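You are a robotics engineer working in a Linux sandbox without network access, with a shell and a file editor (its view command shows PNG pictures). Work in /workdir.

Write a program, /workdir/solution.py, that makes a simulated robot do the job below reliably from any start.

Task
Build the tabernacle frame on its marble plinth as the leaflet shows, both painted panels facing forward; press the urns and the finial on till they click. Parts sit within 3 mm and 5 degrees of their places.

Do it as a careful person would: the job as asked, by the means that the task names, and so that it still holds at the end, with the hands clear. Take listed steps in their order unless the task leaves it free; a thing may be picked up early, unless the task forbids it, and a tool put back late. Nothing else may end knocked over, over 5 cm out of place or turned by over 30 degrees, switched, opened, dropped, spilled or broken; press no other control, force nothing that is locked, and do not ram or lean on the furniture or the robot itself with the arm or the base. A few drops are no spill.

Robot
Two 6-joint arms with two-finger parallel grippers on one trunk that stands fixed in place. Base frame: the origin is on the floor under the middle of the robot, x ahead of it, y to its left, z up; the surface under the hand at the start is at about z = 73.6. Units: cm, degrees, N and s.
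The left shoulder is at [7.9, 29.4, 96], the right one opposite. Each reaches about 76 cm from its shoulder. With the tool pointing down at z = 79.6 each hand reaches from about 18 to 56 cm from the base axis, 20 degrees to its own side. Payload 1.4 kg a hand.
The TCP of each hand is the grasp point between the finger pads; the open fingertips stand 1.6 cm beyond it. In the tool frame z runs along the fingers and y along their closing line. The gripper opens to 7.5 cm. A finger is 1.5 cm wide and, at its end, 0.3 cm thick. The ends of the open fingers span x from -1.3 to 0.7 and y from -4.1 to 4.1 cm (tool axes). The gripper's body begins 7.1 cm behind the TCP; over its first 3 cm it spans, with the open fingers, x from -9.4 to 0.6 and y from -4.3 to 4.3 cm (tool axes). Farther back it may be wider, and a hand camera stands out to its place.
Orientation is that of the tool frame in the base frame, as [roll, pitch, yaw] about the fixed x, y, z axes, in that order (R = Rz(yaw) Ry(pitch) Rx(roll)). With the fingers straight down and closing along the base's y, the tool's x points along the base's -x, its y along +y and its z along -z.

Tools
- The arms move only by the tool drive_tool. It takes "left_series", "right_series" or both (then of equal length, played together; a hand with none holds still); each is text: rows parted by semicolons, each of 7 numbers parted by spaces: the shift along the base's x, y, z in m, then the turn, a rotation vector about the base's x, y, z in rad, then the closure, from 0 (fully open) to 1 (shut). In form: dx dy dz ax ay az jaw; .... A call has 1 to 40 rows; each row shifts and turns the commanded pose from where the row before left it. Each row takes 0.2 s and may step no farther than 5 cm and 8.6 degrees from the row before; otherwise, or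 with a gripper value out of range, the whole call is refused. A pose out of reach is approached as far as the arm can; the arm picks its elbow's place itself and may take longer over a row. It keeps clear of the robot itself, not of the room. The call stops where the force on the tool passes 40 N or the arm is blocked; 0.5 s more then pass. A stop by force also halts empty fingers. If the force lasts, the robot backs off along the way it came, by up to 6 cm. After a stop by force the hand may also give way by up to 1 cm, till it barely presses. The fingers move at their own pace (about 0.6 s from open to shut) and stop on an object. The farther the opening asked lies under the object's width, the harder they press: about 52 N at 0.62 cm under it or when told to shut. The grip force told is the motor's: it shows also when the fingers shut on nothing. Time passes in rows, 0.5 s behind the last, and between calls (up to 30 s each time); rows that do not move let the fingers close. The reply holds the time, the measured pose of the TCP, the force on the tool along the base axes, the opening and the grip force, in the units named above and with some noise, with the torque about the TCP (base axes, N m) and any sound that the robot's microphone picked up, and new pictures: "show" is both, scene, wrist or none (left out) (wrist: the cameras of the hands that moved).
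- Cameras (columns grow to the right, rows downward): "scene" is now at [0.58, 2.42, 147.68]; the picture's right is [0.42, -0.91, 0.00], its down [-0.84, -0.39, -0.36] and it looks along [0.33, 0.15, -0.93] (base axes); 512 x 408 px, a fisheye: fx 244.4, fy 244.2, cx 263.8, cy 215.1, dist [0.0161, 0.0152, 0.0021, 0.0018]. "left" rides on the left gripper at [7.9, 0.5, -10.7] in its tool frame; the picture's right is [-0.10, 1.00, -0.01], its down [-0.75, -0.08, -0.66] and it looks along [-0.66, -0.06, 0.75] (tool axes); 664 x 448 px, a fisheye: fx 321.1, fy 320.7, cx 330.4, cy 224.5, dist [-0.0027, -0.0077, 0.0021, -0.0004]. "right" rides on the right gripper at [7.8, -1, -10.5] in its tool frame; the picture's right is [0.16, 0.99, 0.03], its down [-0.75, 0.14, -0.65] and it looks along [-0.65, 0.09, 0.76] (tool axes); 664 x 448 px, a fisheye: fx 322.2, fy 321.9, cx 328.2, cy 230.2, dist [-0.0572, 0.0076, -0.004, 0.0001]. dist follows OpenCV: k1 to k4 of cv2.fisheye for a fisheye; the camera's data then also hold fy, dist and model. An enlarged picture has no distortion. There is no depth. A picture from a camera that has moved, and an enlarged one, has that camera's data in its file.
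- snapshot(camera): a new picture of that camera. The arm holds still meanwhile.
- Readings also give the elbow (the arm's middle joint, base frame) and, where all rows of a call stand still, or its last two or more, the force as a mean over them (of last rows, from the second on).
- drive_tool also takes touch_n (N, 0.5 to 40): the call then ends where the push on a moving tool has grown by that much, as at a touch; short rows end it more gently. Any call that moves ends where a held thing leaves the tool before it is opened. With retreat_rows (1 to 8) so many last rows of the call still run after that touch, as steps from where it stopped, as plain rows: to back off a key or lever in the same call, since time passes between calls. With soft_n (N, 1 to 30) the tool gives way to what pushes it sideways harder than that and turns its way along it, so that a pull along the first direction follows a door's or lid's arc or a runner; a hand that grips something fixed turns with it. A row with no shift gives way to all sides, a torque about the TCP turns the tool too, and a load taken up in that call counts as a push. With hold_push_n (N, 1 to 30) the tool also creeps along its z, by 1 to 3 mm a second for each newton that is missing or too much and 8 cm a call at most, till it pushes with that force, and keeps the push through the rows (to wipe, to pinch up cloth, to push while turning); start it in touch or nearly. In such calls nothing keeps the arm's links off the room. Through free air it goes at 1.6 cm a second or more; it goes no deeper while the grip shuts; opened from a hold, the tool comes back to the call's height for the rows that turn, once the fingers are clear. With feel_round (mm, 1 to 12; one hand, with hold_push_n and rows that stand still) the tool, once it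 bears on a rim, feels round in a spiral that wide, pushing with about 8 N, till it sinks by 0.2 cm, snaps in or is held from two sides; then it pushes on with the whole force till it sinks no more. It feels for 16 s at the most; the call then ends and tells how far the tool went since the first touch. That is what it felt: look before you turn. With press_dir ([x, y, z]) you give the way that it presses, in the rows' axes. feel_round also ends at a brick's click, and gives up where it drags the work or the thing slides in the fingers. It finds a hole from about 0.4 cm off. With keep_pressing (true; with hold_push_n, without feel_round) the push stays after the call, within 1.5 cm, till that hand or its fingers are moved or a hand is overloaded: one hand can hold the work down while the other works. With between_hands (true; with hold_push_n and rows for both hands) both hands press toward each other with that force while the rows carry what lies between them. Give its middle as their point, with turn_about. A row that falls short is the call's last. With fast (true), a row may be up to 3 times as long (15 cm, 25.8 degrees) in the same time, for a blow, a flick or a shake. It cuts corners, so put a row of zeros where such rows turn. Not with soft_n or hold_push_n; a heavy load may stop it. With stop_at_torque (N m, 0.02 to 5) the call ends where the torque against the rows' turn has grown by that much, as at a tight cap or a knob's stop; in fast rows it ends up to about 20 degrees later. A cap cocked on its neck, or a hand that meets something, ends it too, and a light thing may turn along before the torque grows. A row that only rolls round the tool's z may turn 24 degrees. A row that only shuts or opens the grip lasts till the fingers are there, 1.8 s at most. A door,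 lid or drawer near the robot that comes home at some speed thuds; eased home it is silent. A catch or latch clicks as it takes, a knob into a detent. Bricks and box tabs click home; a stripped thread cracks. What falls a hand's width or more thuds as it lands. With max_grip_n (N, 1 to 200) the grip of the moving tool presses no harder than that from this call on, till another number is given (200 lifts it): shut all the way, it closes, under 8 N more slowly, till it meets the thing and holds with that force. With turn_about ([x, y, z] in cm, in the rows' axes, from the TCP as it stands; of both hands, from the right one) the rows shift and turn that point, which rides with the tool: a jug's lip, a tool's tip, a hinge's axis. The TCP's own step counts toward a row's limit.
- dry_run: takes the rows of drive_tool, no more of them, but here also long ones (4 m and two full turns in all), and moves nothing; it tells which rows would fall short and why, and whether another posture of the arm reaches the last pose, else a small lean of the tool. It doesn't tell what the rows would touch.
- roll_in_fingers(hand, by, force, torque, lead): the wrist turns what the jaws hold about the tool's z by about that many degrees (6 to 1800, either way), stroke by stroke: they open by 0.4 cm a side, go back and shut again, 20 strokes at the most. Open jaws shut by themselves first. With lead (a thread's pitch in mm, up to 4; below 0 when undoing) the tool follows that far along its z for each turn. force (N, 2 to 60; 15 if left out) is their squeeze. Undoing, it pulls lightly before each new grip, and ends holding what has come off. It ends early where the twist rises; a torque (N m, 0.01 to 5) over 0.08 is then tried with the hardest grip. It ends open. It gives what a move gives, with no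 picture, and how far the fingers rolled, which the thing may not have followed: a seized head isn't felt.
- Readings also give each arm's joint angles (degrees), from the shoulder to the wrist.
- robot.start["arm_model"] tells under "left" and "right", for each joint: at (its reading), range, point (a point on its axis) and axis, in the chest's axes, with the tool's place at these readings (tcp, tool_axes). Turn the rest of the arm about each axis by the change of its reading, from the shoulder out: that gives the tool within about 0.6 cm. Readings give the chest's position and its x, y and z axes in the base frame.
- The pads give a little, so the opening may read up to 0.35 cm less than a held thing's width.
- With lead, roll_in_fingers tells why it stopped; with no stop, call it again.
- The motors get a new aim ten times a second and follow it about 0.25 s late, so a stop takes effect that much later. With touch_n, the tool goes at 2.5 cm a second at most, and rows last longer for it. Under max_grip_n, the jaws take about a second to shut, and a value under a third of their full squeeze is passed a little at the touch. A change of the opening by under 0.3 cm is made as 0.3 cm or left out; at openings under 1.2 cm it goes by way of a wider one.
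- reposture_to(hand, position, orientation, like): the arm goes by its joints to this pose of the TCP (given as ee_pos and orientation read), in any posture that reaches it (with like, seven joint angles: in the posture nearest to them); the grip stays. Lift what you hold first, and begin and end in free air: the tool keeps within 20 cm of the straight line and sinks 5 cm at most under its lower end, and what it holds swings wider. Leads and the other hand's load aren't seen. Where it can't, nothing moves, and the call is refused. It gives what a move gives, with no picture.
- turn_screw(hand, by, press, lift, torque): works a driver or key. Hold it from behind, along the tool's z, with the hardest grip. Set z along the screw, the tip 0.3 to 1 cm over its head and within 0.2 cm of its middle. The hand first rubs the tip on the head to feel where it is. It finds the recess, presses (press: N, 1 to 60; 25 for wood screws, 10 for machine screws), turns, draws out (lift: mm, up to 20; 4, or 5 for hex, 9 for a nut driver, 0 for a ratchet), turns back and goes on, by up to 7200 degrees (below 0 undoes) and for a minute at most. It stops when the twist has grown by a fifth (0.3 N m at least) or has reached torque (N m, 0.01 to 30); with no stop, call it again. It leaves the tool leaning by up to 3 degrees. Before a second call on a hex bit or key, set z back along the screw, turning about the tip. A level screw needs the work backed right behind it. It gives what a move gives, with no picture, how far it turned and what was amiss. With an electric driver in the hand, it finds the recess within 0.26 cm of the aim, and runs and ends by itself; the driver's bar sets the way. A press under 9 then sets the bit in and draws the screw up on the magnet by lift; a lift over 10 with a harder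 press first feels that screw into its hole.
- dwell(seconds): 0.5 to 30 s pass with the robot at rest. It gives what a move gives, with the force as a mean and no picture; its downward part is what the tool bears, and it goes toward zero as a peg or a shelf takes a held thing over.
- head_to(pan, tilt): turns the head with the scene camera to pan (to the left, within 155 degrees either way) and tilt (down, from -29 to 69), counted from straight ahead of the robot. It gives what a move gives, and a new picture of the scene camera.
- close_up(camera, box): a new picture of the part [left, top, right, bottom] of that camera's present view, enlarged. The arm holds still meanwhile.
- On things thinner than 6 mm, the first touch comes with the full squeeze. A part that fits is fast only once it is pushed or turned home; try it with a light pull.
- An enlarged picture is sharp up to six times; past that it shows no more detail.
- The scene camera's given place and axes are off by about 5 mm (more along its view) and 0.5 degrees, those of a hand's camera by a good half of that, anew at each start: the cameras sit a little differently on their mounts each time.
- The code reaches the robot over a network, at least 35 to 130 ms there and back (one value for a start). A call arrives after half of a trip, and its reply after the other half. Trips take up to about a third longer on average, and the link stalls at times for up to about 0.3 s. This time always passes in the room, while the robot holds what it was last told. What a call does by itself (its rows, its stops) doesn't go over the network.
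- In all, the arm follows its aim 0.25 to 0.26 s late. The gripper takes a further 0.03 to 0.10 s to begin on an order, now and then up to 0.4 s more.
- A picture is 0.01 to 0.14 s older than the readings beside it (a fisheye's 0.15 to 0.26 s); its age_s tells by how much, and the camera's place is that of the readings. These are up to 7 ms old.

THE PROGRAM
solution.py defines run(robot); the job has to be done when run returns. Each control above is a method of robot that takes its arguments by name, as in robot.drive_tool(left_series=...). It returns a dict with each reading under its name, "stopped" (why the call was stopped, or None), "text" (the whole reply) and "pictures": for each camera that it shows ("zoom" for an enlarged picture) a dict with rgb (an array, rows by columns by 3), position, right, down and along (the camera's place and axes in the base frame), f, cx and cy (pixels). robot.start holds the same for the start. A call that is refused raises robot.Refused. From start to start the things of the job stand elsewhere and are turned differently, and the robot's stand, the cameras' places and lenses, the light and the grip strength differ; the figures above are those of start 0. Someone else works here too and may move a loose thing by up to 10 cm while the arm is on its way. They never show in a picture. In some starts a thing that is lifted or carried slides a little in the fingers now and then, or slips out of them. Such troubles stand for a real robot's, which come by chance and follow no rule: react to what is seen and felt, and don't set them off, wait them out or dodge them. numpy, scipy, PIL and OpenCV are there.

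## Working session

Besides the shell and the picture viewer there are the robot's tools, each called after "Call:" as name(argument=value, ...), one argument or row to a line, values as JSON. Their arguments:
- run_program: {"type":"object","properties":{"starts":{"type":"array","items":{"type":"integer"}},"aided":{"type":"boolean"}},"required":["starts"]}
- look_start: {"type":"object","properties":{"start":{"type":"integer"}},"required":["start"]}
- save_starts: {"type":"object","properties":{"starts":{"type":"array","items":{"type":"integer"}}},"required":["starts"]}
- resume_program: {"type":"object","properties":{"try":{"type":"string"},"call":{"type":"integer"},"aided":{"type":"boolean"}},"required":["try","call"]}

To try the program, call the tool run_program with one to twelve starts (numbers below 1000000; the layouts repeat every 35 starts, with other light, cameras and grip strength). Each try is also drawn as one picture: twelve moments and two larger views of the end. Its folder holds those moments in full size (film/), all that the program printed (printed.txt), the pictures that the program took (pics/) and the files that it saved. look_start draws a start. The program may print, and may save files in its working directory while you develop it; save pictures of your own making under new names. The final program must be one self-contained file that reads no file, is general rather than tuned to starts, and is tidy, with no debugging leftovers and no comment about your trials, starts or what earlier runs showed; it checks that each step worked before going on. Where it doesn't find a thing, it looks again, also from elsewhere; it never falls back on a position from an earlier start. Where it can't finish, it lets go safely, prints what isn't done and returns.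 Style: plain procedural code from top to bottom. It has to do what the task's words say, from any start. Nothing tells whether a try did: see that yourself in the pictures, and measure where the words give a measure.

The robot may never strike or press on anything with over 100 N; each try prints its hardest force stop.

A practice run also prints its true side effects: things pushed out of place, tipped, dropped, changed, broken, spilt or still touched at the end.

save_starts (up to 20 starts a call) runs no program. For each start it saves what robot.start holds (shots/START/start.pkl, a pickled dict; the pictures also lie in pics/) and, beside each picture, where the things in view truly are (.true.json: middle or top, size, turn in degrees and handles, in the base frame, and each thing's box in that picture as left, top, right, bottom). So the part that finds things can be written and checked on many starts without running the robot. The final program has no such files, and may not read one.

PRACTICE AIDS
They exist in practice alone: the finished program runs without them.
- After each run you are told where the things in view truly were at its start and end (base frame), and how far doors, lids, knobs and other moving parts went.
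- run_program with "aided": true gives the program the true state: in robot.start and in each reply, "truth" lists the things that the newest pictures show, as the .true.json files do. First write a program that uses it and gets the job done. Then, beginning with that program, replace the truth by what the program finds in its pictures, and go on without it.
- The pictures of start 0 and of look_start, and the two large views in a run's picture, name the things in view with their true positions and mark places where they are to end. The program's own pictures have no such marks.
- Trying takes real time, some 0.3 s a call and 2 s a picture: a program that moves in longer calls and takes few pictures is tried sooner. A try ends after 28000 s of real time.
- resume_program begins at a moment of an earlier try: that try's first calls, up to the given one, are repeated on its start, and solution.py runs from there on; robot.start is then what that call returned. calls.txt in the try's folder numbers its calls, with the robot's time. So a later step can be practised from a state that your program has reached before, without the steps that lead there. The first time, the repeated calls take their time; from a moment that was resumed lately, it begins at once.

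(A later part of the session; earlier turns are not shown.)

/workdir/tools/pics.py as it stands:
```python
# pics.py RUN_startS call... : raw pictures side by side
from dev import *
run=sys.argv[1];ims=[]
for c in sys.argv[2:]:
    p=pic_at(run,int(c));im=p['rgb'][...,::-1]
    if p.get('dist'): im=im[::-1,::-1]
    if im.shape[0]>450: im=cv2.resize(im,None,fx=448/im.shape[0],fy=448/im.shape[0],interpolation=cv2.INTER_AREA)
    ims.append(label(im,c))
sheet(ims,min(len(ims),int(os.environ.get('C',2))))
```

```bash
cd /workdir; cat src/80_plan.py
```

```text
# ---------------------------------------------------------------- choosing grips

# The leaflet's steps after the plinth: kind, place along the plinth, height of its foot,
# and how far it slides down onto its seat.
STEPS = [[('apron', 0, 1.4, 0.6)], [('pedestal', end * SPAN, 2, 1.2) for end in ENDS], [('sill', 0, 5, 2)],
         [('base', end * SPAN, 6.2, 0.8) for end in ENDS], [('column', end * SPAN, 7.8, 0.9) for end in ENDS],
         [('landscape', 0, 5.4, 0.8)], [('capital', end * SPAN, 17, 2.5) for end in ENDS], [('frieze', 0, 18.6, 0.9)],
         [('cornice', 0, 20.8, 1.9)], [('pediment', 0, 21.8, 0.8)],
         [('finial', 0, 25.4, 0.9)], [('urn', end * URN_SPAN, 21.8, 0.9) for end in ENDS]]

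# A capital is let go this far up its peg, as the landscape leaves the fingers no room lower down.
SLIDE = {'capital': 1.1}

ONE_WAY, TWO_WAYS, FOUR_WAYS, ALL_ROUND = ([yaw * Z for yaw in range(0, 360, step)] for step in (360, 180, 90, 30))

# Where the fingers can pinch each kind: x, z, the height of the face below, the width,
# the turns of the closing line from y, and how much less that pinch is liked.
PINCHES = {
    'apron': [(x, 2.5, 0, 0.8, TWO_WAYS, abs(x) / 3) for x in (0, -3.8, 3.8)],
    'landscape': [(x, z, 0, 1, TWO_WAYS, abs(x) / 3) for x in (0, -3.8, 3.8) for z in (11.7, 8)]
    + [(end * 4.3, 12.1, 0, 1, TWO_WAYS, 4) for end in ENDS],
    'sill': [(x, 0.6, 0, 5.2, TWO_WAYS if x else ONE_WAY, x / 2) for x in (0, 4, 8)],
    'cornice': [(x, 0.55, 0, 5.6, TWO_WAYS if x else ONE_WAY, x / 2) for x in (0, 4, 8)]
    + [(TENON_SPAN, 1.45, 1, 0.8, FOUR_WAYS, 10)],
    'frieze': [(x, 1.2, 0, 3.8, TWO_WAYS if x else ONE_WAY, x / 2) for x in (0, 3.5, 7)]
    + [(URN_SPAN, 3.1, 2.2, 0.8, ALL_ROUND, 20)],
    'pediment': [(0, 1.9, 0, 2.4, ONE_WAY, 0), (3, 1.3, 0, 2.4, TWO_WAYS, 1), (5.4, 0.6, 0, 2.4, TWO_WAYS, 20),
                 (0, 4.05, 3.6, 0.8, ALL_ROUND[:6], 12)],
    'column': [(0, z, 0, 2.12 - 0.03 * z, ONE_WAY, abs(z - 6) / 4) for z in (8, 6, 3.5)],
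    'pedestal': [(0, 1.9, 0, 3.8, ONE_WAY, 0)]
    + [(0, z, 3, 0.8, [yaw * Z for yaw in range(0, 90, 15)], cost) for z, cost in ((3.9, 5), (4.35, 12), (4.72, 14))],
    'capital': [(0, 1.2, 0, 3, ONE_WAY, 0)],
    'base': [(0, 0.7, 0.12, 3.04, ONE_WAY, 0), (0, 2.05, 1.6, 0.8, ONE_WAY, 8)],
    'urn': [(0, 2.2, 0, 2.38, ONE_WAY, 0), (0, 1.75, -9, 3.5, [90 * X, -90 * X], 8)],
    'finial': [(0, 1.4, 0, 2, ONE_WAY, 0), (0, 1.48, -9, 2.97, [90 * X, -90 * X], 8)],
}
PANELS, PRESSED = ('apron', 'landscape'), ('urn', 'finial')

# Some parts can be taken askew in steps of these turns; they right themselves between the pads.
SLANTS = {'apron': [4.5 * X, 2 * Z], 'landscape': [3 * X, 2 * Z], 'capital': [7 * Z],
          'pedestal': [7 * Z, 11 * X], 'base': [5.5 * X], 'pediment': [7 * Z], 'urn': [7 * X], 'finial': [7 * X]}
RACK_PLAY = {'apron': 8, 'landscape': 4}

# A fingertip would catch in the sill's slot.
SLOT = bulk(((-5.1, 5.1), (-0.45, 0.45), (0, 1.7)))

BACK_OFF, LIFT = 4.5, 3.5
HARDEST_PUSH = 30


def opening_for(width):
    return np.clip(1.15 * width + 1.1, 2.8, FULL_OPENING)


def grips(kind, form, scale, eye):
    """Tool poses in a part's frame, with their widths and costs; a column seen end on would not show its lean."""
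    found, part = [], {'shape': form, 'pose': np.eye(4)}
    for x, z, ledge, width, spins, cost in PINCHES[kind]:
        shallow = z - ledge < 1
        slopes = np.union1d(range(-180, 180, 10 if FOLDS[kind] else 5), [-58, -55, -45, 45, 55, 58])
        slopes = [-35, 0, 35] if ledge < 0 else slopes[np.abs(slopes) <= (60 if ledge > 0.5 else 180)]
        for spin, slope, short in itertools.product(spins, slopes, [1.25] if shallow else [0, 0.7, 1.25]):
            tool = shift([x * scale, 0, z * scale]) @ turn(spin) @ turn(slope * Y) @ DOWN @ shift(-short * Z)
            finger = placed_balls(tool, FINGER)
            too_low = max(ledge * scale + 0.15 - (finger[:, 2] - finger[:, 3]).min(), 0) if abs(slope) <= 50 else 0
            if too_low < 0.45 and gaps(placed_balls(tool, PALM), [part], 1).min() > 0.3:
                end_on = 12 * np.exp(-(angle(tool[:3, :3] @ eye, Z) / 17) ** 2) * (kind == 'column')
                insecure = (short + too_low - 0.6 * shallow) ** 2
                found.append((shift(too_low * Z) @ tool, width * scale, cost + end_on + insecure))
    return [np.array(column) for column in zip(*found)]


def symmetries(kind):
    return hinge(0 * Z, 2, np.arange(0, 360, 360 / (FOLDS[kind] or 24)))


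def approaches(tools):
    """The poses that a tool passes just before and after it grips or lets go."""
    return np.stack([tools, shift(LIFT / 2 * Z) @ tools, shift(LIFT * Z) @ tools,
                     tools @ shift(-BACK_OFF / 2 * Z), tools @ shift(-BACK_OFF * Z)], -3)


def tool_costs(arm, tools, opening, things, floor):
    """How awkward these tool poses are for an arm to grip or let go in; infinite where it cannot."""
    costs = np.full(len(tools), np.inf)
    hand = hand_balls(arm, opening)
    above_floor = (tools[:, 2, :3] @ hand[:, :3].T + tools[:, 2, 3:] - 1.2 * hand[:, 3]).min(1) > floor
    usable = np.flatnonzero(above_floor & (tools[:, 2, 2] < 0.2) & (np.abs(tools[:, 2, 1]) < 0.6))
    usable = usable[joints_for(arm, tools[usable])[1] > 2]
    joints, room = joints_for(arm, approaches(tools[usable]))
    room = np.minimum(room, 2 * wrist_reach(arm, joints) - 13).min(1)
    usable, joints, room = usable[room > 2], joints[room > 2], room[room > 2]
    if len(usable):
        balls = arm_balls(arm, joints.reshape(-1, 6), opening)
        apart, margins = arm_gaps(arm, balls, things, 1.8), np.clip(0.25 * balls[:, 3:, 3], 0.1, 0.6)
        least, spare = (gap.reshape(len(usable), -1).min(1) for gap in (apart - margins / 2, apart - margins))
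        sight, bend = tools[usable, :3, :3] @ -arm['mount'][:3, 3], joints[..., 2].min(1) - arm['crook']
        tight = np.where(least > 0, 2.5 * np.maximum(1.2 - spare, 0) ** 2 + 40 * np.maximum(-spare, 0), np.inf)
        strained = 16 * np.exp(-room / 4) + (np.maximum(30 - bend, 0) / 8) ** 2 + (joints[:, 0, 4] / 50 - 1.8) ** 2
        tilted = angle(sight, -Z) / 90 + (angle(tools[usable, :3, 2], -Z) / 55) ** 2 + 6 * np.abs(tools[usable, 2, 1])
        costs[usable] = tight + strained + tilted + 15 * np.maximum(unit(sight)[:, 2], 0)
    return costs


def bites(part, tools):
    """For grips on a panel, how far off its middle the pads would meet it, and the cost of holding it askew."""
    x, y, z, _ = np.moveaxis(placed_balls(tools, FINGER * [1, 0, 1, 0]), -1, 0)
    (wide, _, high), leans = part['shape']['size'], np.arange(-16, 17, 2)
    met, depths = (np.abs(x) < wide / 2 + 0.2) & (z < high + 0.2), y + np.multiply.outer(np.radians(leans), z)
    depths = np.where(met, depths, depths[..., :1])
    spreads, upright = np.ptp(depths, axis=2), depths[len(leans) // 2]
    wedged = spreads[np.abs(leans) <= RACK_PLAY[part['kind']]].min(0) - spreads.min(0)
    cost = (60 * spreads.min(0) + 100 * wedged) * (1 + np.abs(tools[:, 0, 3]) ** 2 / 6)
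    return (upright.min(1) + upright.max(1)) / 2, cost


def straddles(form, tools, widths):
    """Whether the open fingers pass a shape on both sides."""
    apart = []
    for side in ENDS:
        balls = placed_balls(tools, FINGER * [1, side, 1, 1])
        balls[..., :3] += side * opening_for(widths)[:, None, None] / 2 * tools[:, None, :3, 1]
        apart.append(gaps(balls, [{'shape': form, 'pose': np.eye(4)}], 0.1).min(1))
    return np.minimum(*apart) > 0.05


def grip_table(world, part, at, choices, slants=(), offsets=(0,)):
    """For each arm and each of the grips, its cost on a part in this pose, and the tool pose that has it."""
    upright, widths, _ = choices
    spins, variants = hinge(0 * Z, 2, heading(upright[:, :3, 1] + 1e-6 * Y) - 90), []
    steps = [range(-6 // len(slants), 6 // len(slants) + 1) for _ in slants]
    for offset, *counts in itertools.product(offsets, *steps):
        askew = spins @ turn(counts @ np.reshape(slants, (-1, 3))) @ inverse(spins) @ upright
        askew[:, :3, 3] = upright[:, :3, 3]
        off_middle, cost = bites(part, askew) if slants and part['kind'] in PANELS else (0 * widths, 0 * widths)
        askew[:, :3, 3] += offset * askew[:, :3, 1] - np.outer(off_middle, Y)
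        cost += sum(2 * abs(k) + k * k for k in counts) + 10 * abs(offset)
        if any(counts):
            cost[~straddles(part['shape'], askew, widths)] = np.inf
        variants += [(at @ turned_round @ askew, cost) for turned_round in symmetries(part['kind'])]
    tools, extra = map(np.array, zip(*variants))
    mat = world['mat']
    floor = min(mat['pose'][2, 3], moved(at, part['shape']['corners'])[:, 2].min())
    things = obstacles(world, part, world['table'], mat if floor > mat['pose'][2, 3] - 0.1 else None)
    things += [dict(sill, shape=SLOT) for sill in frame_parts(world) if sill['kind'] == 'sill']
    costs = np.array([extra, extra])
    for (side, arm), width in itertools.product(enumerate(world['arms']), set(widths.round(1))):
        some = widths.round(1) == width
        batches = np.array_split(tools[:, some].reshape(-1, 4, 4), len(tools) * some.sum() // 4000 + 1)
        found = [tool_costs(arm, batch, opening_for(width), things, floor) for batch in batches]
        costs[side][:, some] += np.concatenate(found).reshape(len(tools), -1)
    return costs.min(1), tools[costs.argmin(1), np.arange(len(widths))]


def free_places(world, part, count, rests, shunned=()):
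    """Poses in which a part can lie on the mat with room around it; those between the arms come first."""
    form, mat = part['shape'], world['mat']
    spots = moved(mat['pose'], world['scale'] * np.mgrid[-46:47:2, -22:8:2, 0:1].reshape(3, -1).T)
    half = np.where(form['size'] == form['size'].max(), form['size'] / 2 - 1, 0)
    others, reach = without(blockers(world), part, mat), cdist(spots, [arm['foot'] for arm in world['arms']]).max(1)
    for rest in rests:
        folds = FOLDS[part['kind']] if abs(turn(rest)[2, 2]) > 0.99 else 1
        for yaw in np.arange(0, 360 / folds, 30) if folds else [0]:
            axes = (turn(yaw * Z) @ turn(rest))[:3, :3]
            balls = table((spots[:, None] + np.linspace(-half, half, 7) @ axes.T * [1, 1, 0]).reshape(-1, 3) + Z, 2)
            room = np.minimum(gaps(balls, others, 6), -beyond_mat(world, balls[:, :3]).max(1))
            room = np.minimum(room, gaps(balls, shunned, 20) - 10).reshape(len(spots), -1).min(1)
            worth = np.where(room > 2, room - 0.4 * reach, -np.inf)
            for _ in range(count):
                if np.isfinite(worth.max()):
                    spot = spots[worth.argmax()]
                    worth[length(spots - spot) < 13] = -np.inf
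                    yield settled(world, form, axes, spot)


def pick_table(world, part):
    """The grip table of a part where it lies. Only in a tight spot is it taken off centre, or a panel askew."""
    kind, slants = part['kind'], SLANTS.get(part['kind'], [])
    easy = grip_table(world, part, part['pose'], world['grips'][kind], [] if kind in PANELS else slants[:1])
    if easy[0].min() < 6:
        return easy
    offsets = [0] if kind in ('apron', 'pedestal') else [-0.4, 0, 0.4]
    return grip_table(world, part, part['pose'], world['grips'][kind], slants, offsets)


def grudges(world, tools):
    """Added costs for tool poses like those that went wrong."""
    costs = np.zeros(tools.shape[:-2])
    for failed in world['failures']:
        apart = (tools - failed)[..., :3, :] / [0.5, 0.5, 0.5, 3]
        costs += 8 * np.exp(-(apart ** 2).sum((-2, -1)))
    return costs


def plan_move(world, part, goals):
    """The cheapest way to bring a part to one of the goals, by way of the mat if need be: its first carry."""
    choices = world['grips'][part['kind']]
    places = [part['pose'], *goals]
    tables = [pick_table(world, part)] + [grip_table(world, part, at, choices) for at in goals]
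    if not goals or np.isinf(tables[0][0]).all() or all(np.isinf(costs).all() for costs, _ in tables[1:]):
        return None
    for count, rests, enough in ((0, [], 18), (2, [0 * X], 30), (5, RESTS[part['kind']], np.inf)):
        for at in free_places(world, part, count, rests):
            places.append(at)
            tables.append(grip_table(world, part, at, choices))
        costs = np.array([costs + grudges(world, tools) + choices[2] / 2 + 3 for costs, tools in tables])
        carries = np.array([(row + costs).min((1, 2)) for row in costs])
        total, after, _ = dijkstra(np.where(np.isfinite(carries), carries, 0), indices=range(1, len(goals) + 1),
                                   return_predecessors=True, min_only=True)
        if total[0] < enough:
            both = costs[0] + costs[after[0]]
            side, grip = np.unravel_index(both.argmin(), both.shape)
            return {'part': part, 'cost': total[0], 'arm': world['arms'][side], 'width': choices[1][grip],
                    'tool': tables[0][1][side, grip], 'grip': choices[0][grip], 'final': after[0] <= len(goals),
                    'place': tables[after[0]][1][side, grip] @ inverse(choices[0][grip])}
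    return None


def loose_parts(world, kind=None):
    return [part for part in world['parts'] if 'seat' not in part and kind in (None, part['kind'])]


def plan_aside(world, part, shunned):
    """A carry that takes a part well away from some things."""
    move = plan_move(world, part, list(free_places(world, part, 4, RESTS[part['kind']][:1], shunned)))
    return move and dict(move, final=False)


def plan_clearing(world, part, goals, depth=2):
    """A carry that takes away a neighbour that keeps the hands from a part or from its goal."""
    choices, ends = world['grips'][part['kind']], [dict(part, pose=at) for at in (part['pose'], *goals)]
    near = [other for other in without(loose_parts(world), part)
            if gaps(table(middle_of(other), other['shape']['radius']), ends, 13) < 12]
    for group in itertools.chain(*(itertools.combinations(near, count) for count in (1, 2, 3))):
        cleared = dict(world, parts=without(world['parts'], *group))
        tables = [pick_table(cleared, part)] + [grip_table(cleared, part, at, choices) for at in goals]
        if all(np.isfinite(costs).any() for costs, _ in tables):
            for other in group:
                move = plan_aside(world, other, ends + [the_plinth(world)]) or plan_aside(world, other, ends)
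                move = move or (depth > 1 and plan_clearing(world, other, [], depth - 1))
                if move:
                    return move
    return None


def plan_rescue(world):
    """A carry that takes a part from where the rising frame would keep the hands from it."""
    plinth, seats = the_plinth(world), open_seats(world)
    for part in loose_parts(world):
        if not part.get('free'):
            earlier = seats[:max(k for k, seat in enumerate(seats) if seat[0] == part['kind'])]
            frame = [{'shape': world['shapes'][seat[0]], 'pose': seat_pose(world, seat)} for seat in earlier]
            now, then = (pick_table(dict(world, parts=frame_parts(world) + more), part)[0].min()
                         for more in ([], frame))
            part['free'] = not then > now + 1
            move = then > now + 6 and plan_aside(world, part, [plinth])
            if move:
                return move
    return None


def plan_step(world, seat):
    """The next carry toward filling a seat."""
    parts, goal = loose_parts(world, seat[0]), shift(SLIDE.get(seat[0], 0) * Z) @ seat_pose(world, seat)
    for plan in (plan_move, plan_clearing):
        moves = list(filter(None, (plan(world, part, [goal]) for part in parts)))
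        if moves:
            return min(moves, key=lambda move: move['cost'])
    raise Setback('no hand can bring the %s to its seat' % seat[0])


def plan_pinch(world, part):
    """The arm, the tool pose and the width of the easiest grip on a seated part."""
    _, widths, dislikes = choices = world['grips'][part['kind']]
    costs, tools = grip_table(world, part, part['pose'], choices)
    costs += dislikes + grudges(world, tools)
    if np.isinf(costs.min()):
        raise Setback('no hand can set the %s straight' % part['kind'])
    side, grip = np.unravel_index(costs.argmin(), costs.shape)
    return world['arms'][side], tools[side, grip], widths[grip]


def plan_press(world, part):
    """The arm and the tool pose in which the joints bend least under a push on a seated part."""
    tools, widths, _ = world['grips'][part['kind']]
    lowest = (placed_balls(tools, FINGER) @ [0, 0, 1, -1]).min(1)
    tools = tools[(widths == widths[0]) & (lowest > 0.65) & (lowest < 1.4)]
    tools = np.vstack(part['pose'] @ symmetries(part['kind'])[:, None] @ tools)
    options = []
    for arm in world['arms']:
        joints = joints_for(arm, tools)[0]
        lead = HARDEST_PUSH * overdrive(arm, joints, part['pose'][:3, 3])
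        beyond = np.maximum(joints + lead - arm['limits'][:, 1] + 2, 0).max(1)
        costs = tool_costs(arm, tools, opening_for(widths[0]), obstacles(world, part), 0)
        costs += np.abs(lead[:, 3:]).max(1) / 2 + beyond + grudges(world, tools)
        options.append((-costs.min(), arm, tools[costs.argmin()], widths[0]))
    if np.isinf(best(options)[0]):
        raise Setback('no hand can press the %s' % part['kind'])
    return best(options)[1:]
```

```bash
cd /workdir; cat src/85_skill.py
```

```text
# ---------------------------------------------------------------- picking and placing

SHUT = 0.3
LIGHT_GRIP, FULL_GRIP = {'apron': 3, 'landscape': 5}, 200
FAIR_LIKENESS, GOOD_LIKENESS = 0.35, 0.5

# Where to try a part on its seat: how far along the line of sight, where the camera is least sure, and across it.
TRIES = [(0, 0), (0.16, 0), (0, 0.15), (-0.16, 0), (0, -0.15), (0.32, 0), (0.16, 0.16), (0.16, -0.16), (-0.32, 0),
         (-0.16, 0.16), (-0.16, -0.16), (0, 0.3), (0, -0.3)]
LOW_ENOUGH = {'capital': 0.7, 'urn': 0.4, 'finial': 0.4}


def fingers(arm):
    return [{'shape': FINGER_SHAPES[side], 'pose': tool_pose(arm) @ shift(side * (arm['width'] / 2 + 0.12) * Y)}
            for side in ENDS]


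def see_held(world, arm, view, guesses=()):
    """Find how the part sits in the fingers, and give how well its edges fit; an unexpected pose must fit better."""
    part, tool, camera, mount = arm['held'], tool_pose(arm), view['camera'], true_mount(arm)
    things = blockers(world) + fingers(arm)
    views = [dict(view, balls=without_fingers(view['balls']))] + glance(world, part, things)

    def refit(expected, handicap, slip=np.eye(4)):
        part['pose'], camera['pose'] = tool @ slip @ expected, tool @ mount
        sliding = [freedom([part], tool[:3, 3], [0.2, 0.1, 0.2], [1, 3, 1], tool[:3, :3])] if handicap else []
        fit(views, [part], things, [camera_freedom(view, part)] + sliding, CLOSE_FIT)
        change = mount @ inverse(camera['pose']) @ part['pose'] @ inverse(expected)
        handicap += min(length(change[:3, 3]) / 10 + length(turn_between(np.eye(4), change)) / 120, 0.18)
        score = likeness(world, views, part, without(things, part)) - handicap
        return score, agreement(views, [part], things)[0], part['pose'], camera['pose']

    tried = [refit(part['in_hand'], 0), refit(part['in_hand'], 0.03)]
    tried += [refit(guess, 0.03 if k else -0.07) for k, guess in enumerate(guesses)]
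    if best(tried)[1] < 0.75:
        slips = [shift([x, 0, z]) @ turn(tilt * Y) for x in (-0.7, 0, 0.7) for z in (-0.6, 0, 0.6, 1.2)
                 for tilt in (-12, 0, 12)] + [turn(end * tilt) for end in ENDS for tilt in (12 * X, 12 * Z, 26 * Y)]
        tried += [refit(part['in_hand'], 0.12 / len(views), slip) for slip in slips]
    _, matched, part['pose'], camera['pose'] = best(tried)
    part['in_hand'] = mount @ inverse(camera['pose']) @ part['pose']
    trim_to(arm, camera)
    log('  views', [np.array(agreement([v], [part], things)) for v in views], np.array([t[0] for t in tried[:6]]), len(tried))
    shot(views, world['parts'], part['kind'])
    if arm['width'] < SHUT:
        raise Setback('the %s has slipped out' % part['kind'])
    return matched


def draw_up(world, arm):
    """Pull upward harder and harder, swaying to and fro, till a panel is out of its rack."""
    start, joints = tool_pose(arm), arm['joints']
    up, across = (overdrive(arm, joints, start[:3, 3], way) for way in (Z, start[:3, 1] * [1, 1, 0]))
    for count, newtons in enumerate(np.arange(1.5, 9, 0.5)):
        lead = newtons * up + max(newtons - 3.5, 0) * np.outer([0, 0.22, 0.3, 0.3], (-1) ** count * across)
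        drive(world, arm, link_poses(arm, joints + lead)[-1], touching=True)
        log('    draw', newtons, (tool_pose(arm) - start)[:3, 3], arm['width'])
        if (tool_pose(arm) - start)[2, 3] > 2.7:
            return
    put_back(world, arm, start)


def put_back(world, arm, tool):
    kind = arm['held']['kind']
    glide(world, arm, tool, 0.8)
    home_in(world, arm, tool, 0.4)
    let_go(world, arm)
    raise Setback('the %s did not come along' % kind)


def close_on(world, arm, part, grip, width):
    """Shut the fingers; gives the part's likely poses in them, from squared up by the pads to as askew as it stood.

    A panel that is taken askew is drawn from its rack under a light grip, as a hard one would wedge it there.
    """
    in_hand = max(inverse(tool_pose(arm)) @ part['pose'] @ symmetries(part['kind']), key=lambda at: np.trace(at @ grip))
    askew = in_hand @ grip
    slant = angle(askew[:3, 1], Y)
    gently = slant > 2.5 and part['kind'] in PANELS
    if slant > 2.5:
        set_opening(world, arm, 0, max_grip_n=LIGHT_GRIP.get(part['kind'], 10))
    set_opening(world, arm, 0, max_grip_n=LIGHT_GRIP[part['kind']] if gently else FULL_GRIP)
    if not -0.45 < arm['width'] + 0.15 - width < 0.45 + slant / 12:
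        raise Setback('the fingers missed the %s' % part['kind'])
    guesses = [shift(-askew[1, 3] * Y) @ turn(share * np.degrees(np.cross(askew[:3, 1], Y))) @ in_hand
               for share in np.linspace(1, 0, int(slant / 5) + 1)]
    part['in_hand'], arm['held'], arm['pressed'] = guesses[0], part, part if part['kind'] in PRESSED else None
    carry_along(arm)
    if gently:
        draw_up(world, arm)
    return guesses


def pick_up(world, move):
    """Take a part and lift it; tells whether things still lay as the move was planned for."""
    part, arm, count = move['part'], move['arm'], len(world['parts'])
    approach = inverse(part['pose']) @ move['tool']
    arm['opening'] = opening_for(move['width'])
    travel_to(world, arm, move['tool'] @ shift(-BACK_OFF * Z))
    view = look(world, arm)
    if not still_there(world, view, part):
        forget(world, part)
    forget_gone(world, view, [other for other in without(loose_parts(world), part)
                              if length(middle_of(other) - eye_of(view)) < 30])
    if world['ghosts']:
        find_parts(world, view)
        if len(world['parts']) < count:
            raise Setback('a part is not where it was')
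        world['ghosts'] = []
        return False
    home_in(world, arm, part['pose'] @ approach @ shift(-BACK_OFF * Z), 0.5)
    home_in(world, arm, part['pose'] @ approach @ shift(-0.4 * Z), 0.4)
    still_there(world, look(world, arm), part)
    home_in(world, arm, part['pose'] @ approach, 0.15)
    take(world, arm, part, move['grip'], move['width'])
    return True


def take(world, arm, part, grip, width):
    """Grip a part and lift it, and see that it has come along and how it sits in the fingers."""
    stood, height, racked = part['pose'], middle_of(part)[2], part['kind'] in PANELS
    guesses = close_on(world, arm, part, grip, width)
    lift(world, arm, height + LIFT - middle_of(part)[2])
    set_opening(world, arm, 0, max_grip_n=FULL_GRIP)
    view = look(world, arm)
    see_held(world, arm, view, guesses + [inverse(tool_pose(arm)) @ stood] * racked)
    if racked and middle_of(part)[2] < height + 1.7:
        put_back(world, arm, shift((height - middle_of(part)[2]) * Z) @ tool_pose(arm))


def lift(world, arm, height):
    """Raise the held part; where it does not come along, leave it."""
    start = tool_pose(arm)
    inward = unit(arm['foot'] - start[:3, 3])
    targets = np.array([shift(height * Z + back * inward) @ start for back in (0, 0.5, 1, 2, 3)])
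    try:
        home_in(world, arm, targets[np.minimum(joints_for(arm, targets)[1], 0).argmax()], 0.8)
    except Setback:
        if arm['width'] > SHUT and (tool_pose(arm) - start)[2, 3] < 1:
            let_go(world, arm)
        raise


def lower(world, arm, goal, depth):
    """Let the held part straight down, shaking it where it catches; gives the height at which it stays."""
    part = arm['held']
    height = (part['pose'] - goal)[2, 3]
    tool, lowest = shift(-height * Z) @ tool_pose(arm), 0 if part['kind'] in SLIDE else -0.4
    entered = depth - 0.15 + 0.3 * (part['kind'] in ('pedestal', 'base'))
    for _ in range(8):
        aim, before = max(min(height, depth) - 0.8, lowest), min(height, depth - 0.2)
        glide(world, arm, shift(aim * Z) @ tool, 0.4, touching=True)
        log('    low %.2f'%aim, (part['pose'] - goal)[:3, 3], turn_between(goal, part['pose']).round(1), arm['force'].round())
        if max(aim + 0.35, 0.2) < (part['pose'] - goal)[2, 3] < entered:
            wiggle(world, arm, shift(aim * Z) @ tool)
            log('    wig     ', (part['pose'] - goal)[:3, 3], turn_between(goal, part['pose']).round(1), arm['force'].round())
        height = (part['pose'] - goal)[2, 3]
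        if aim == lowest or not (0.27 if part['kind'] in PRESSED else 0.14) < height < before - 0.15:
            break
    return height


def let_go(world, arm):
    """Open a little for the part to settle, then further; a tilted hand rises as it draws back."""
    glide(world, arm, tool_pose(arm))
    arm['held'] = None
    for opening in (arm['width'] + 0.65, opening_for(arm['width'])):
        set_opening(world, arm, opening, max_grip_n=FULL_GRIP)
    tool = tool_pose(arm)
    way = [tool @ shift(min(1.5 * back, 1.3) * tool[2, 0] * X - back * Z) for back in np.linspace(0, BACK_OFF, 10)]
    last = len(way) - 1 - np.minimum(joints_for(arm, np.array(way[::-1]))[1], -1).argmax()
    drive(world, arm, readings_for(arm, way[:last] + [way[last]] * 3))


def touch_down(world, arm, most):
    """Go on downward till the held part is borne, and let go."""
    tool = tool_pose(arm)
    for depth in np.arange(0.9, most, 0.4):
        glide(world, arm, shift(-depth * Z) @ tool, 0.4, touching=True)
        if (tool - tool_pose(arm))[2, 3] < 0.95 * depth - 0.2:
            break
    let_go(world, arm)


def set_down(world, arm, place):
    """Put the held part on the mat."""
    part = arm['held']
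    travel_to(world, arm, shift(LIFT * Z) @ place @ inverse(part['in_hand']))
    doubt = 0.6 if see_held(world, arm, look(world, arm)) > 0.55 else 3
    home_in(world, arm, shift(doubt * Z) @ place @ inverse(part['in_hand']), 0.3)
    touch_down(world, arm, doubt + 2)
    part['pose'] = settled(world, part['shape'], place[:3, :3], middle_of(part))
    if not still_there(world, look(world, arm, [part]), part):
        raise Setback('the %s did not stay where it was put' % part['kind'])


def insert(world, arm, on_plinth, depth, lead_in):
    """Line the held part up over its seat and let it down; where it meets the rim, try a little aside."""
    part, plinth = arm['held'], the_plinth(world)
    anchor = plinth['pose']

    def tool_for(offset):
        return shift(offset) @ plinth['pose'] @ on_plinth @ inverse(part['in_hand'])

    def check_grip():
        joints, room = joints_for(arm, approaches(tool_for(0 * Z))[:4])
        apart = arm_gaps(arm, arm_balls(arm, joints, arm['width']), obstacles(world, part), 1)
        if room.min() < -1 or apart.min() < -0.3:
            raise Setback('the grip on the %s no longer suits its seat' % part['kind'])

    def see_both():
        move_along(frame_parts(world), anchor @ inverse(plinth['pose']))
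        view = look(world, arm)
        if see_held(world, arm, view) < 0.5:
            raise Setback('the %s has turned in the fingers' % part['kind'])
        if not see_frame(world, view, screens(world, arm)):
            raise Setback('the frame is not where it was')
        check_grip()

    check_grip()
    travel_to(world, arm, tool_for(LIFT * Z + lead_in))
    see_both()
    anchor = plinth['pose']
    swoop(world, arm, tool_for((depth + 0.9) * Z + lead_in / 2), lead_in)
    see_both()
    sight = heading((part['pose'] - tool_pose(arm) @ arm['mount'])[:3, 3])
    inward = 0.08 * unit(arm['foot'] - part['pose'][:3, 3]) * (part['kind'] == 'pedestal')
    for count, (along, across) in enumerate(TRIES):
        aside = inward + moved(turn(sight * Z), [along + 0.08 * (part['kind'] in PRESSED), across, 0])
        hover = aside + (depth + 0.45) * Z
        for share in (1, 0.7, 0.5, 0.5):
            swoop(world, arm, between(tool_pose(arm), tool_for(hover), [share])[0], lead_in)
            see_both()
            goal = plinth['pose'] @ on_plinth
            miss = (part['pose'] - goal)[:3, 3] - hover
            log('    hov', aside, miss, turn_between(goal, part['pose']).round(1), 'sight %.0f' % sight)
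            if length(miss[:2]) + abs(turn_between(goal, part['pose'])[2]) * part['shape']['size'][0] / 200 < 0.1:
                break
        low_enough = max(LOW_ENOUGH.get(part['kind'], 0.27), min(0.27 + 0.1 * count, depth - 0.35, 0.6))
        if lower(world, arm, goal, depth) < low_enough or part.get('clicked'):
            return
        glide(world, arm, tool_for(hover), 0.5, touching=True)
    raise Setback('the %s does not go onto its seat' % part['kind'])


def seating(world, hand_views, part, home, seat):
    """How well the pictures show a part that was let go, and whether it sits on its seat, not perched or leaning."""
    part['pose'], things, tried = home, blockers(world), []
    scene_views = glance(world, part, things)
    if agreement(hand_views + scene_views, [part], things)[1] < 5 * part['shape']['radius']:
        return FAIR_LIKENESS, True
    rise, lean = seat[3] * world['scale'], np.degrees(min(seat[3] / part['shape']['size'][0], 0.25))
    faults = [shift(height * Z) @ turn(tilt * Y) for height, tilt in ((rise, 0), (rise / 2, lean), (rise / 2, -lean))]
    faults += [turn(end * 9 * X) for end in ENDS if part['kind'] == 'landscape']
    play = ([0.15, 0.15, 0.1], [1, 1, 5]) if part['kind'] in SLIDE else ([0.06, 0.06, 0.04], 1)
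    for faulty, offset in enumerate([np.eye(4)] + faults):
        part['pose'], views = home @ offset, [dict(view, camera=dict(view['camera'])) for view in hand_views]
        free = freedom([part], part['pose'][:3, 3], *((0.3, 6) if faulty else play))
        fit(views + scene_views, [part], things, [free, *map(camera_freedom, views)], CLOSE_FIT[not faulty:])
        score = likeness(world, views + scene_views, part, without(things, part))
        tried.append((score - 0.2 * bool(faulty), part['pose']))
    score, part['pose'] = best(tried)
    log('   seen', np.array([t[0] for t in tried]), middle_of(part) - middle_of(dict(part, pose=home)), turn_between(home, part['pose']), len(hand_views), len(scene_views))
    shot(hand_views + scene_views, world['parts'], 'after')
    astray = length(middle_of(part) - moved(home, part['shape']['middle']))
    return score, astray < 0.4 and angle(part['pose'][:3, 2], Z) < 5


def check_seat(world, arm, part, home, seat):
    """Count a part to the frame once it is seen on its seat, if need be with the hand out of the way."""
    score, seated = seating(world, [look(world, arm, [part])], part, home, seat)
    if score < GOOD_LIKENESS or not seated:
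        park(world, arm)
        score, seated = seating(world, [], part, home, seat)
    if score < FAIR_LIKENESS or not seated:
        raise Setback('the %s does not sit on its seat' % part['kind'])
    part['twist'] = abs(turn_between(home, part['pose'])[2]) * (part['kind'] in SLIDE)
    part['pose'], part['seat'] = home, seat


def seat_part(world, arm, place, seat):
    """Put the held part on its seat."""
    part, plinth = arm['held'], the_plinth(world)
    on_plinth, slide = inverse(plinth['pose']) @ place, SLIDE.get(part['kind'], 0)
    clear_of_apron = 0.7 * np.sign(seat[1]) * plinth['pose'][:3, 0] * (part['kind'] == 'pedestal')
    try:
        insert(world, arm, on_plinth, seat[3] * world['scale'] - slide, clear_of_apron)
    except Setback as why:
        if arm['width'] > SHUT or length((part['pose'] - place)[:3, 3]) > LIFT + 1:
            glide(world, arm, shift(clear_of_apron) @ tool_pose(arm))
            raise
        print('Over its seat:', why)
    let_go(world, arm)
    check_seat(world, arm, part, shift(-slide * Z) @ plinth['pose'] @ on_plinth, seat)


def square_up(world, arm, part):
    """Pinch a part that has turned on its peg, so that the pads set it straight."""
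    set_opening(world, arm, 0, max_grip_n=FULL_GRIP)
    let_go(world, arm)
    check_seat(world, arm, part, part['pose'], part.pop('seat'))


def press_home(world, arm, part, grip, width):
    """Grip a seated part and push it straight down, harder and harder till it clicks."""
    home = part['pose']
    close_on(world, arm, part, grip, width)
    tool = tool_pose(arm)

    def push(newtons, sunk, touching):
        joints = solve_joints(arm, readings_for(arm, [shift(-depth * Z) @ tool for depth in sunk]))[0]
        lead = np.array(newtons)[:, None] * overdrive(arm, joints, home[:3, 3])
        drive(world, arm, link_poses(arm, joints + lead)[-1], touching)

    try:
        for force in range(6, HARDEST_PUSH + 1, 3):
            push([force - 2, force - 1, force, force, force], [(tool - tool_pose(arm))[2, 3]], True)
            log('    press', force, (part['pose'] - home)[:3, 3], turn_between(tool, tool_pose(arm)).round(1), arm['force'].round(1))
            if part.get('clicked'):
                break
        push(np.linspace(force, 0.5, 10), np.linspace((tool - tool_pose(arm))[2, 3], 0.1, 10), False)
    finally:
        arm['held'], part['pose'] = None, home
    let_go(world, arm)
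    if not part.get('clicked'):
        raise Setback('the %s has not clicked on' % part['kind'])


def finish_off(world, part):
    """Bring the open fingers round a seated part, and press it on or set it straight."""
    part['regrips'] = part.get('regrips', 0) + 1
    arm, tool, width = (plan_press if part['kind'] in PRESSED else plan_pinch)(world, part)
    grip, arm['opening'] = inverse(part['pose']) @ tool, opening_for(width)
    park(world, other_arm(world, arm))
    world['failures'].append(tool)
    travel_to(world, arm, tool @ shift(-BACK_OFF * Z))
    if not see_frame(world, look(world, arm), blockers(world)):
        raise Setback('the frame is not where it was')
    home_in(world, arm, part['pose'] @ grip, 0.15)
    if part['kind'] in PRESSED:
        press_home(world, arm, part, grip, width)
    else:
        square_up(world, arm, part)
    world['failures'].pop()


def put_away(world, arm):
    """Put the held part down wherever its present grip allows."""
    part, side = arm['held'], int(arm is world['arms'][1])
    grip = [inverse(part['in_hand'])[None], np.array([arm['width']]), None]
    hanging = turn_between(np.eye(4), DOWN @ part['in_hand'])
    for rest in RESTS[part['kind']] + [hanging]:
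        tables = [grip_table(world, part, shift(0.5 * Z) @ at, grip) for at in free_places(world, part, 5, [rest])]
        worth, tool = best([(-np.inf, None)] + [(-costs[side, 0] - grudges(world, tools[side, 0]), tools[side, 0])
                                                for costs, tools in tables])
        if np.isfinite(worth):
            world['failures'].append(tool)
            set_down(world, arm, shift(-0.5 * Z) @ tool @ part['in_hand'])
            world['failures'].pop()
            return
    raise Setback('there is no room to put the %s down' % part['kind'])
```

```bash
cd /workdir/tools; python pics.py 053_start172 486 489 2>&1 | tail -3; grep -n "^49[0-5]" ../runs/053_start172/calls.txt | cut -c1-400; ls ../runs/053_start172 | head -80 | tr '\n' ' '; cat ../runs/053_start172/printed.txt | tail -20
```

```text
490:490 1014.8 s drive_tool
491:491 1016.2 s drive_tool
492:492 1017.6 s drive_tool
493:493 1019.0 s drive_tool
494:494 1020.4 s drive_tool
495:495 1021.8 s drive_tool
calls.txt film film.png k0041.pkl k0044.pkl k0046.pkl k0052.pkl k0055.pkl k0063.pkl k0066.pkl k0069.pkl k0075.pkl k0079.pkl k0082.pkl k0085.pkl k0088.pkl k0091.pkl k0094.pkl k0102.pkl k0105.pkl k0108.pkl k0115.pkl k0118.pkl k0126.pkl k0129.pkl k0131.pkl k0136.pkl k0140.pkl k0142.pkl k0144.pkl k0146.pkl k0154.pkl k0158.pkl k0162.pkl k0168.pkl k0172.pkl k0175.pkl k0178.pkl k0181.pkl k0189.pkl k0193.pkl k0196.pkl k0203.pkl k0206.pkl k0209.pkl k0212.pkl k0221.pkl k0225.pkl k0227.pkl k0234.pkl k0236.pkl k0239.pkl k0242.pkl k0250.pkl k0254.pkl k0256.pkl k0261.pkl k0265.pkl k0267.pkl k0269.pkl k0275.pkl k0279.pkl k0282.pkl k0288.pkl k0292.pkl k0295.pkl k0298.pkl k0305.pkl k0308.pkl k0310.pkl k0315.pkl k0318.pkl k0320.pkl k0322.pkl k0329.pkl k0333.pkl k0335.pkl k0337.pkl k0343.pkl k0347.pkl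 
```

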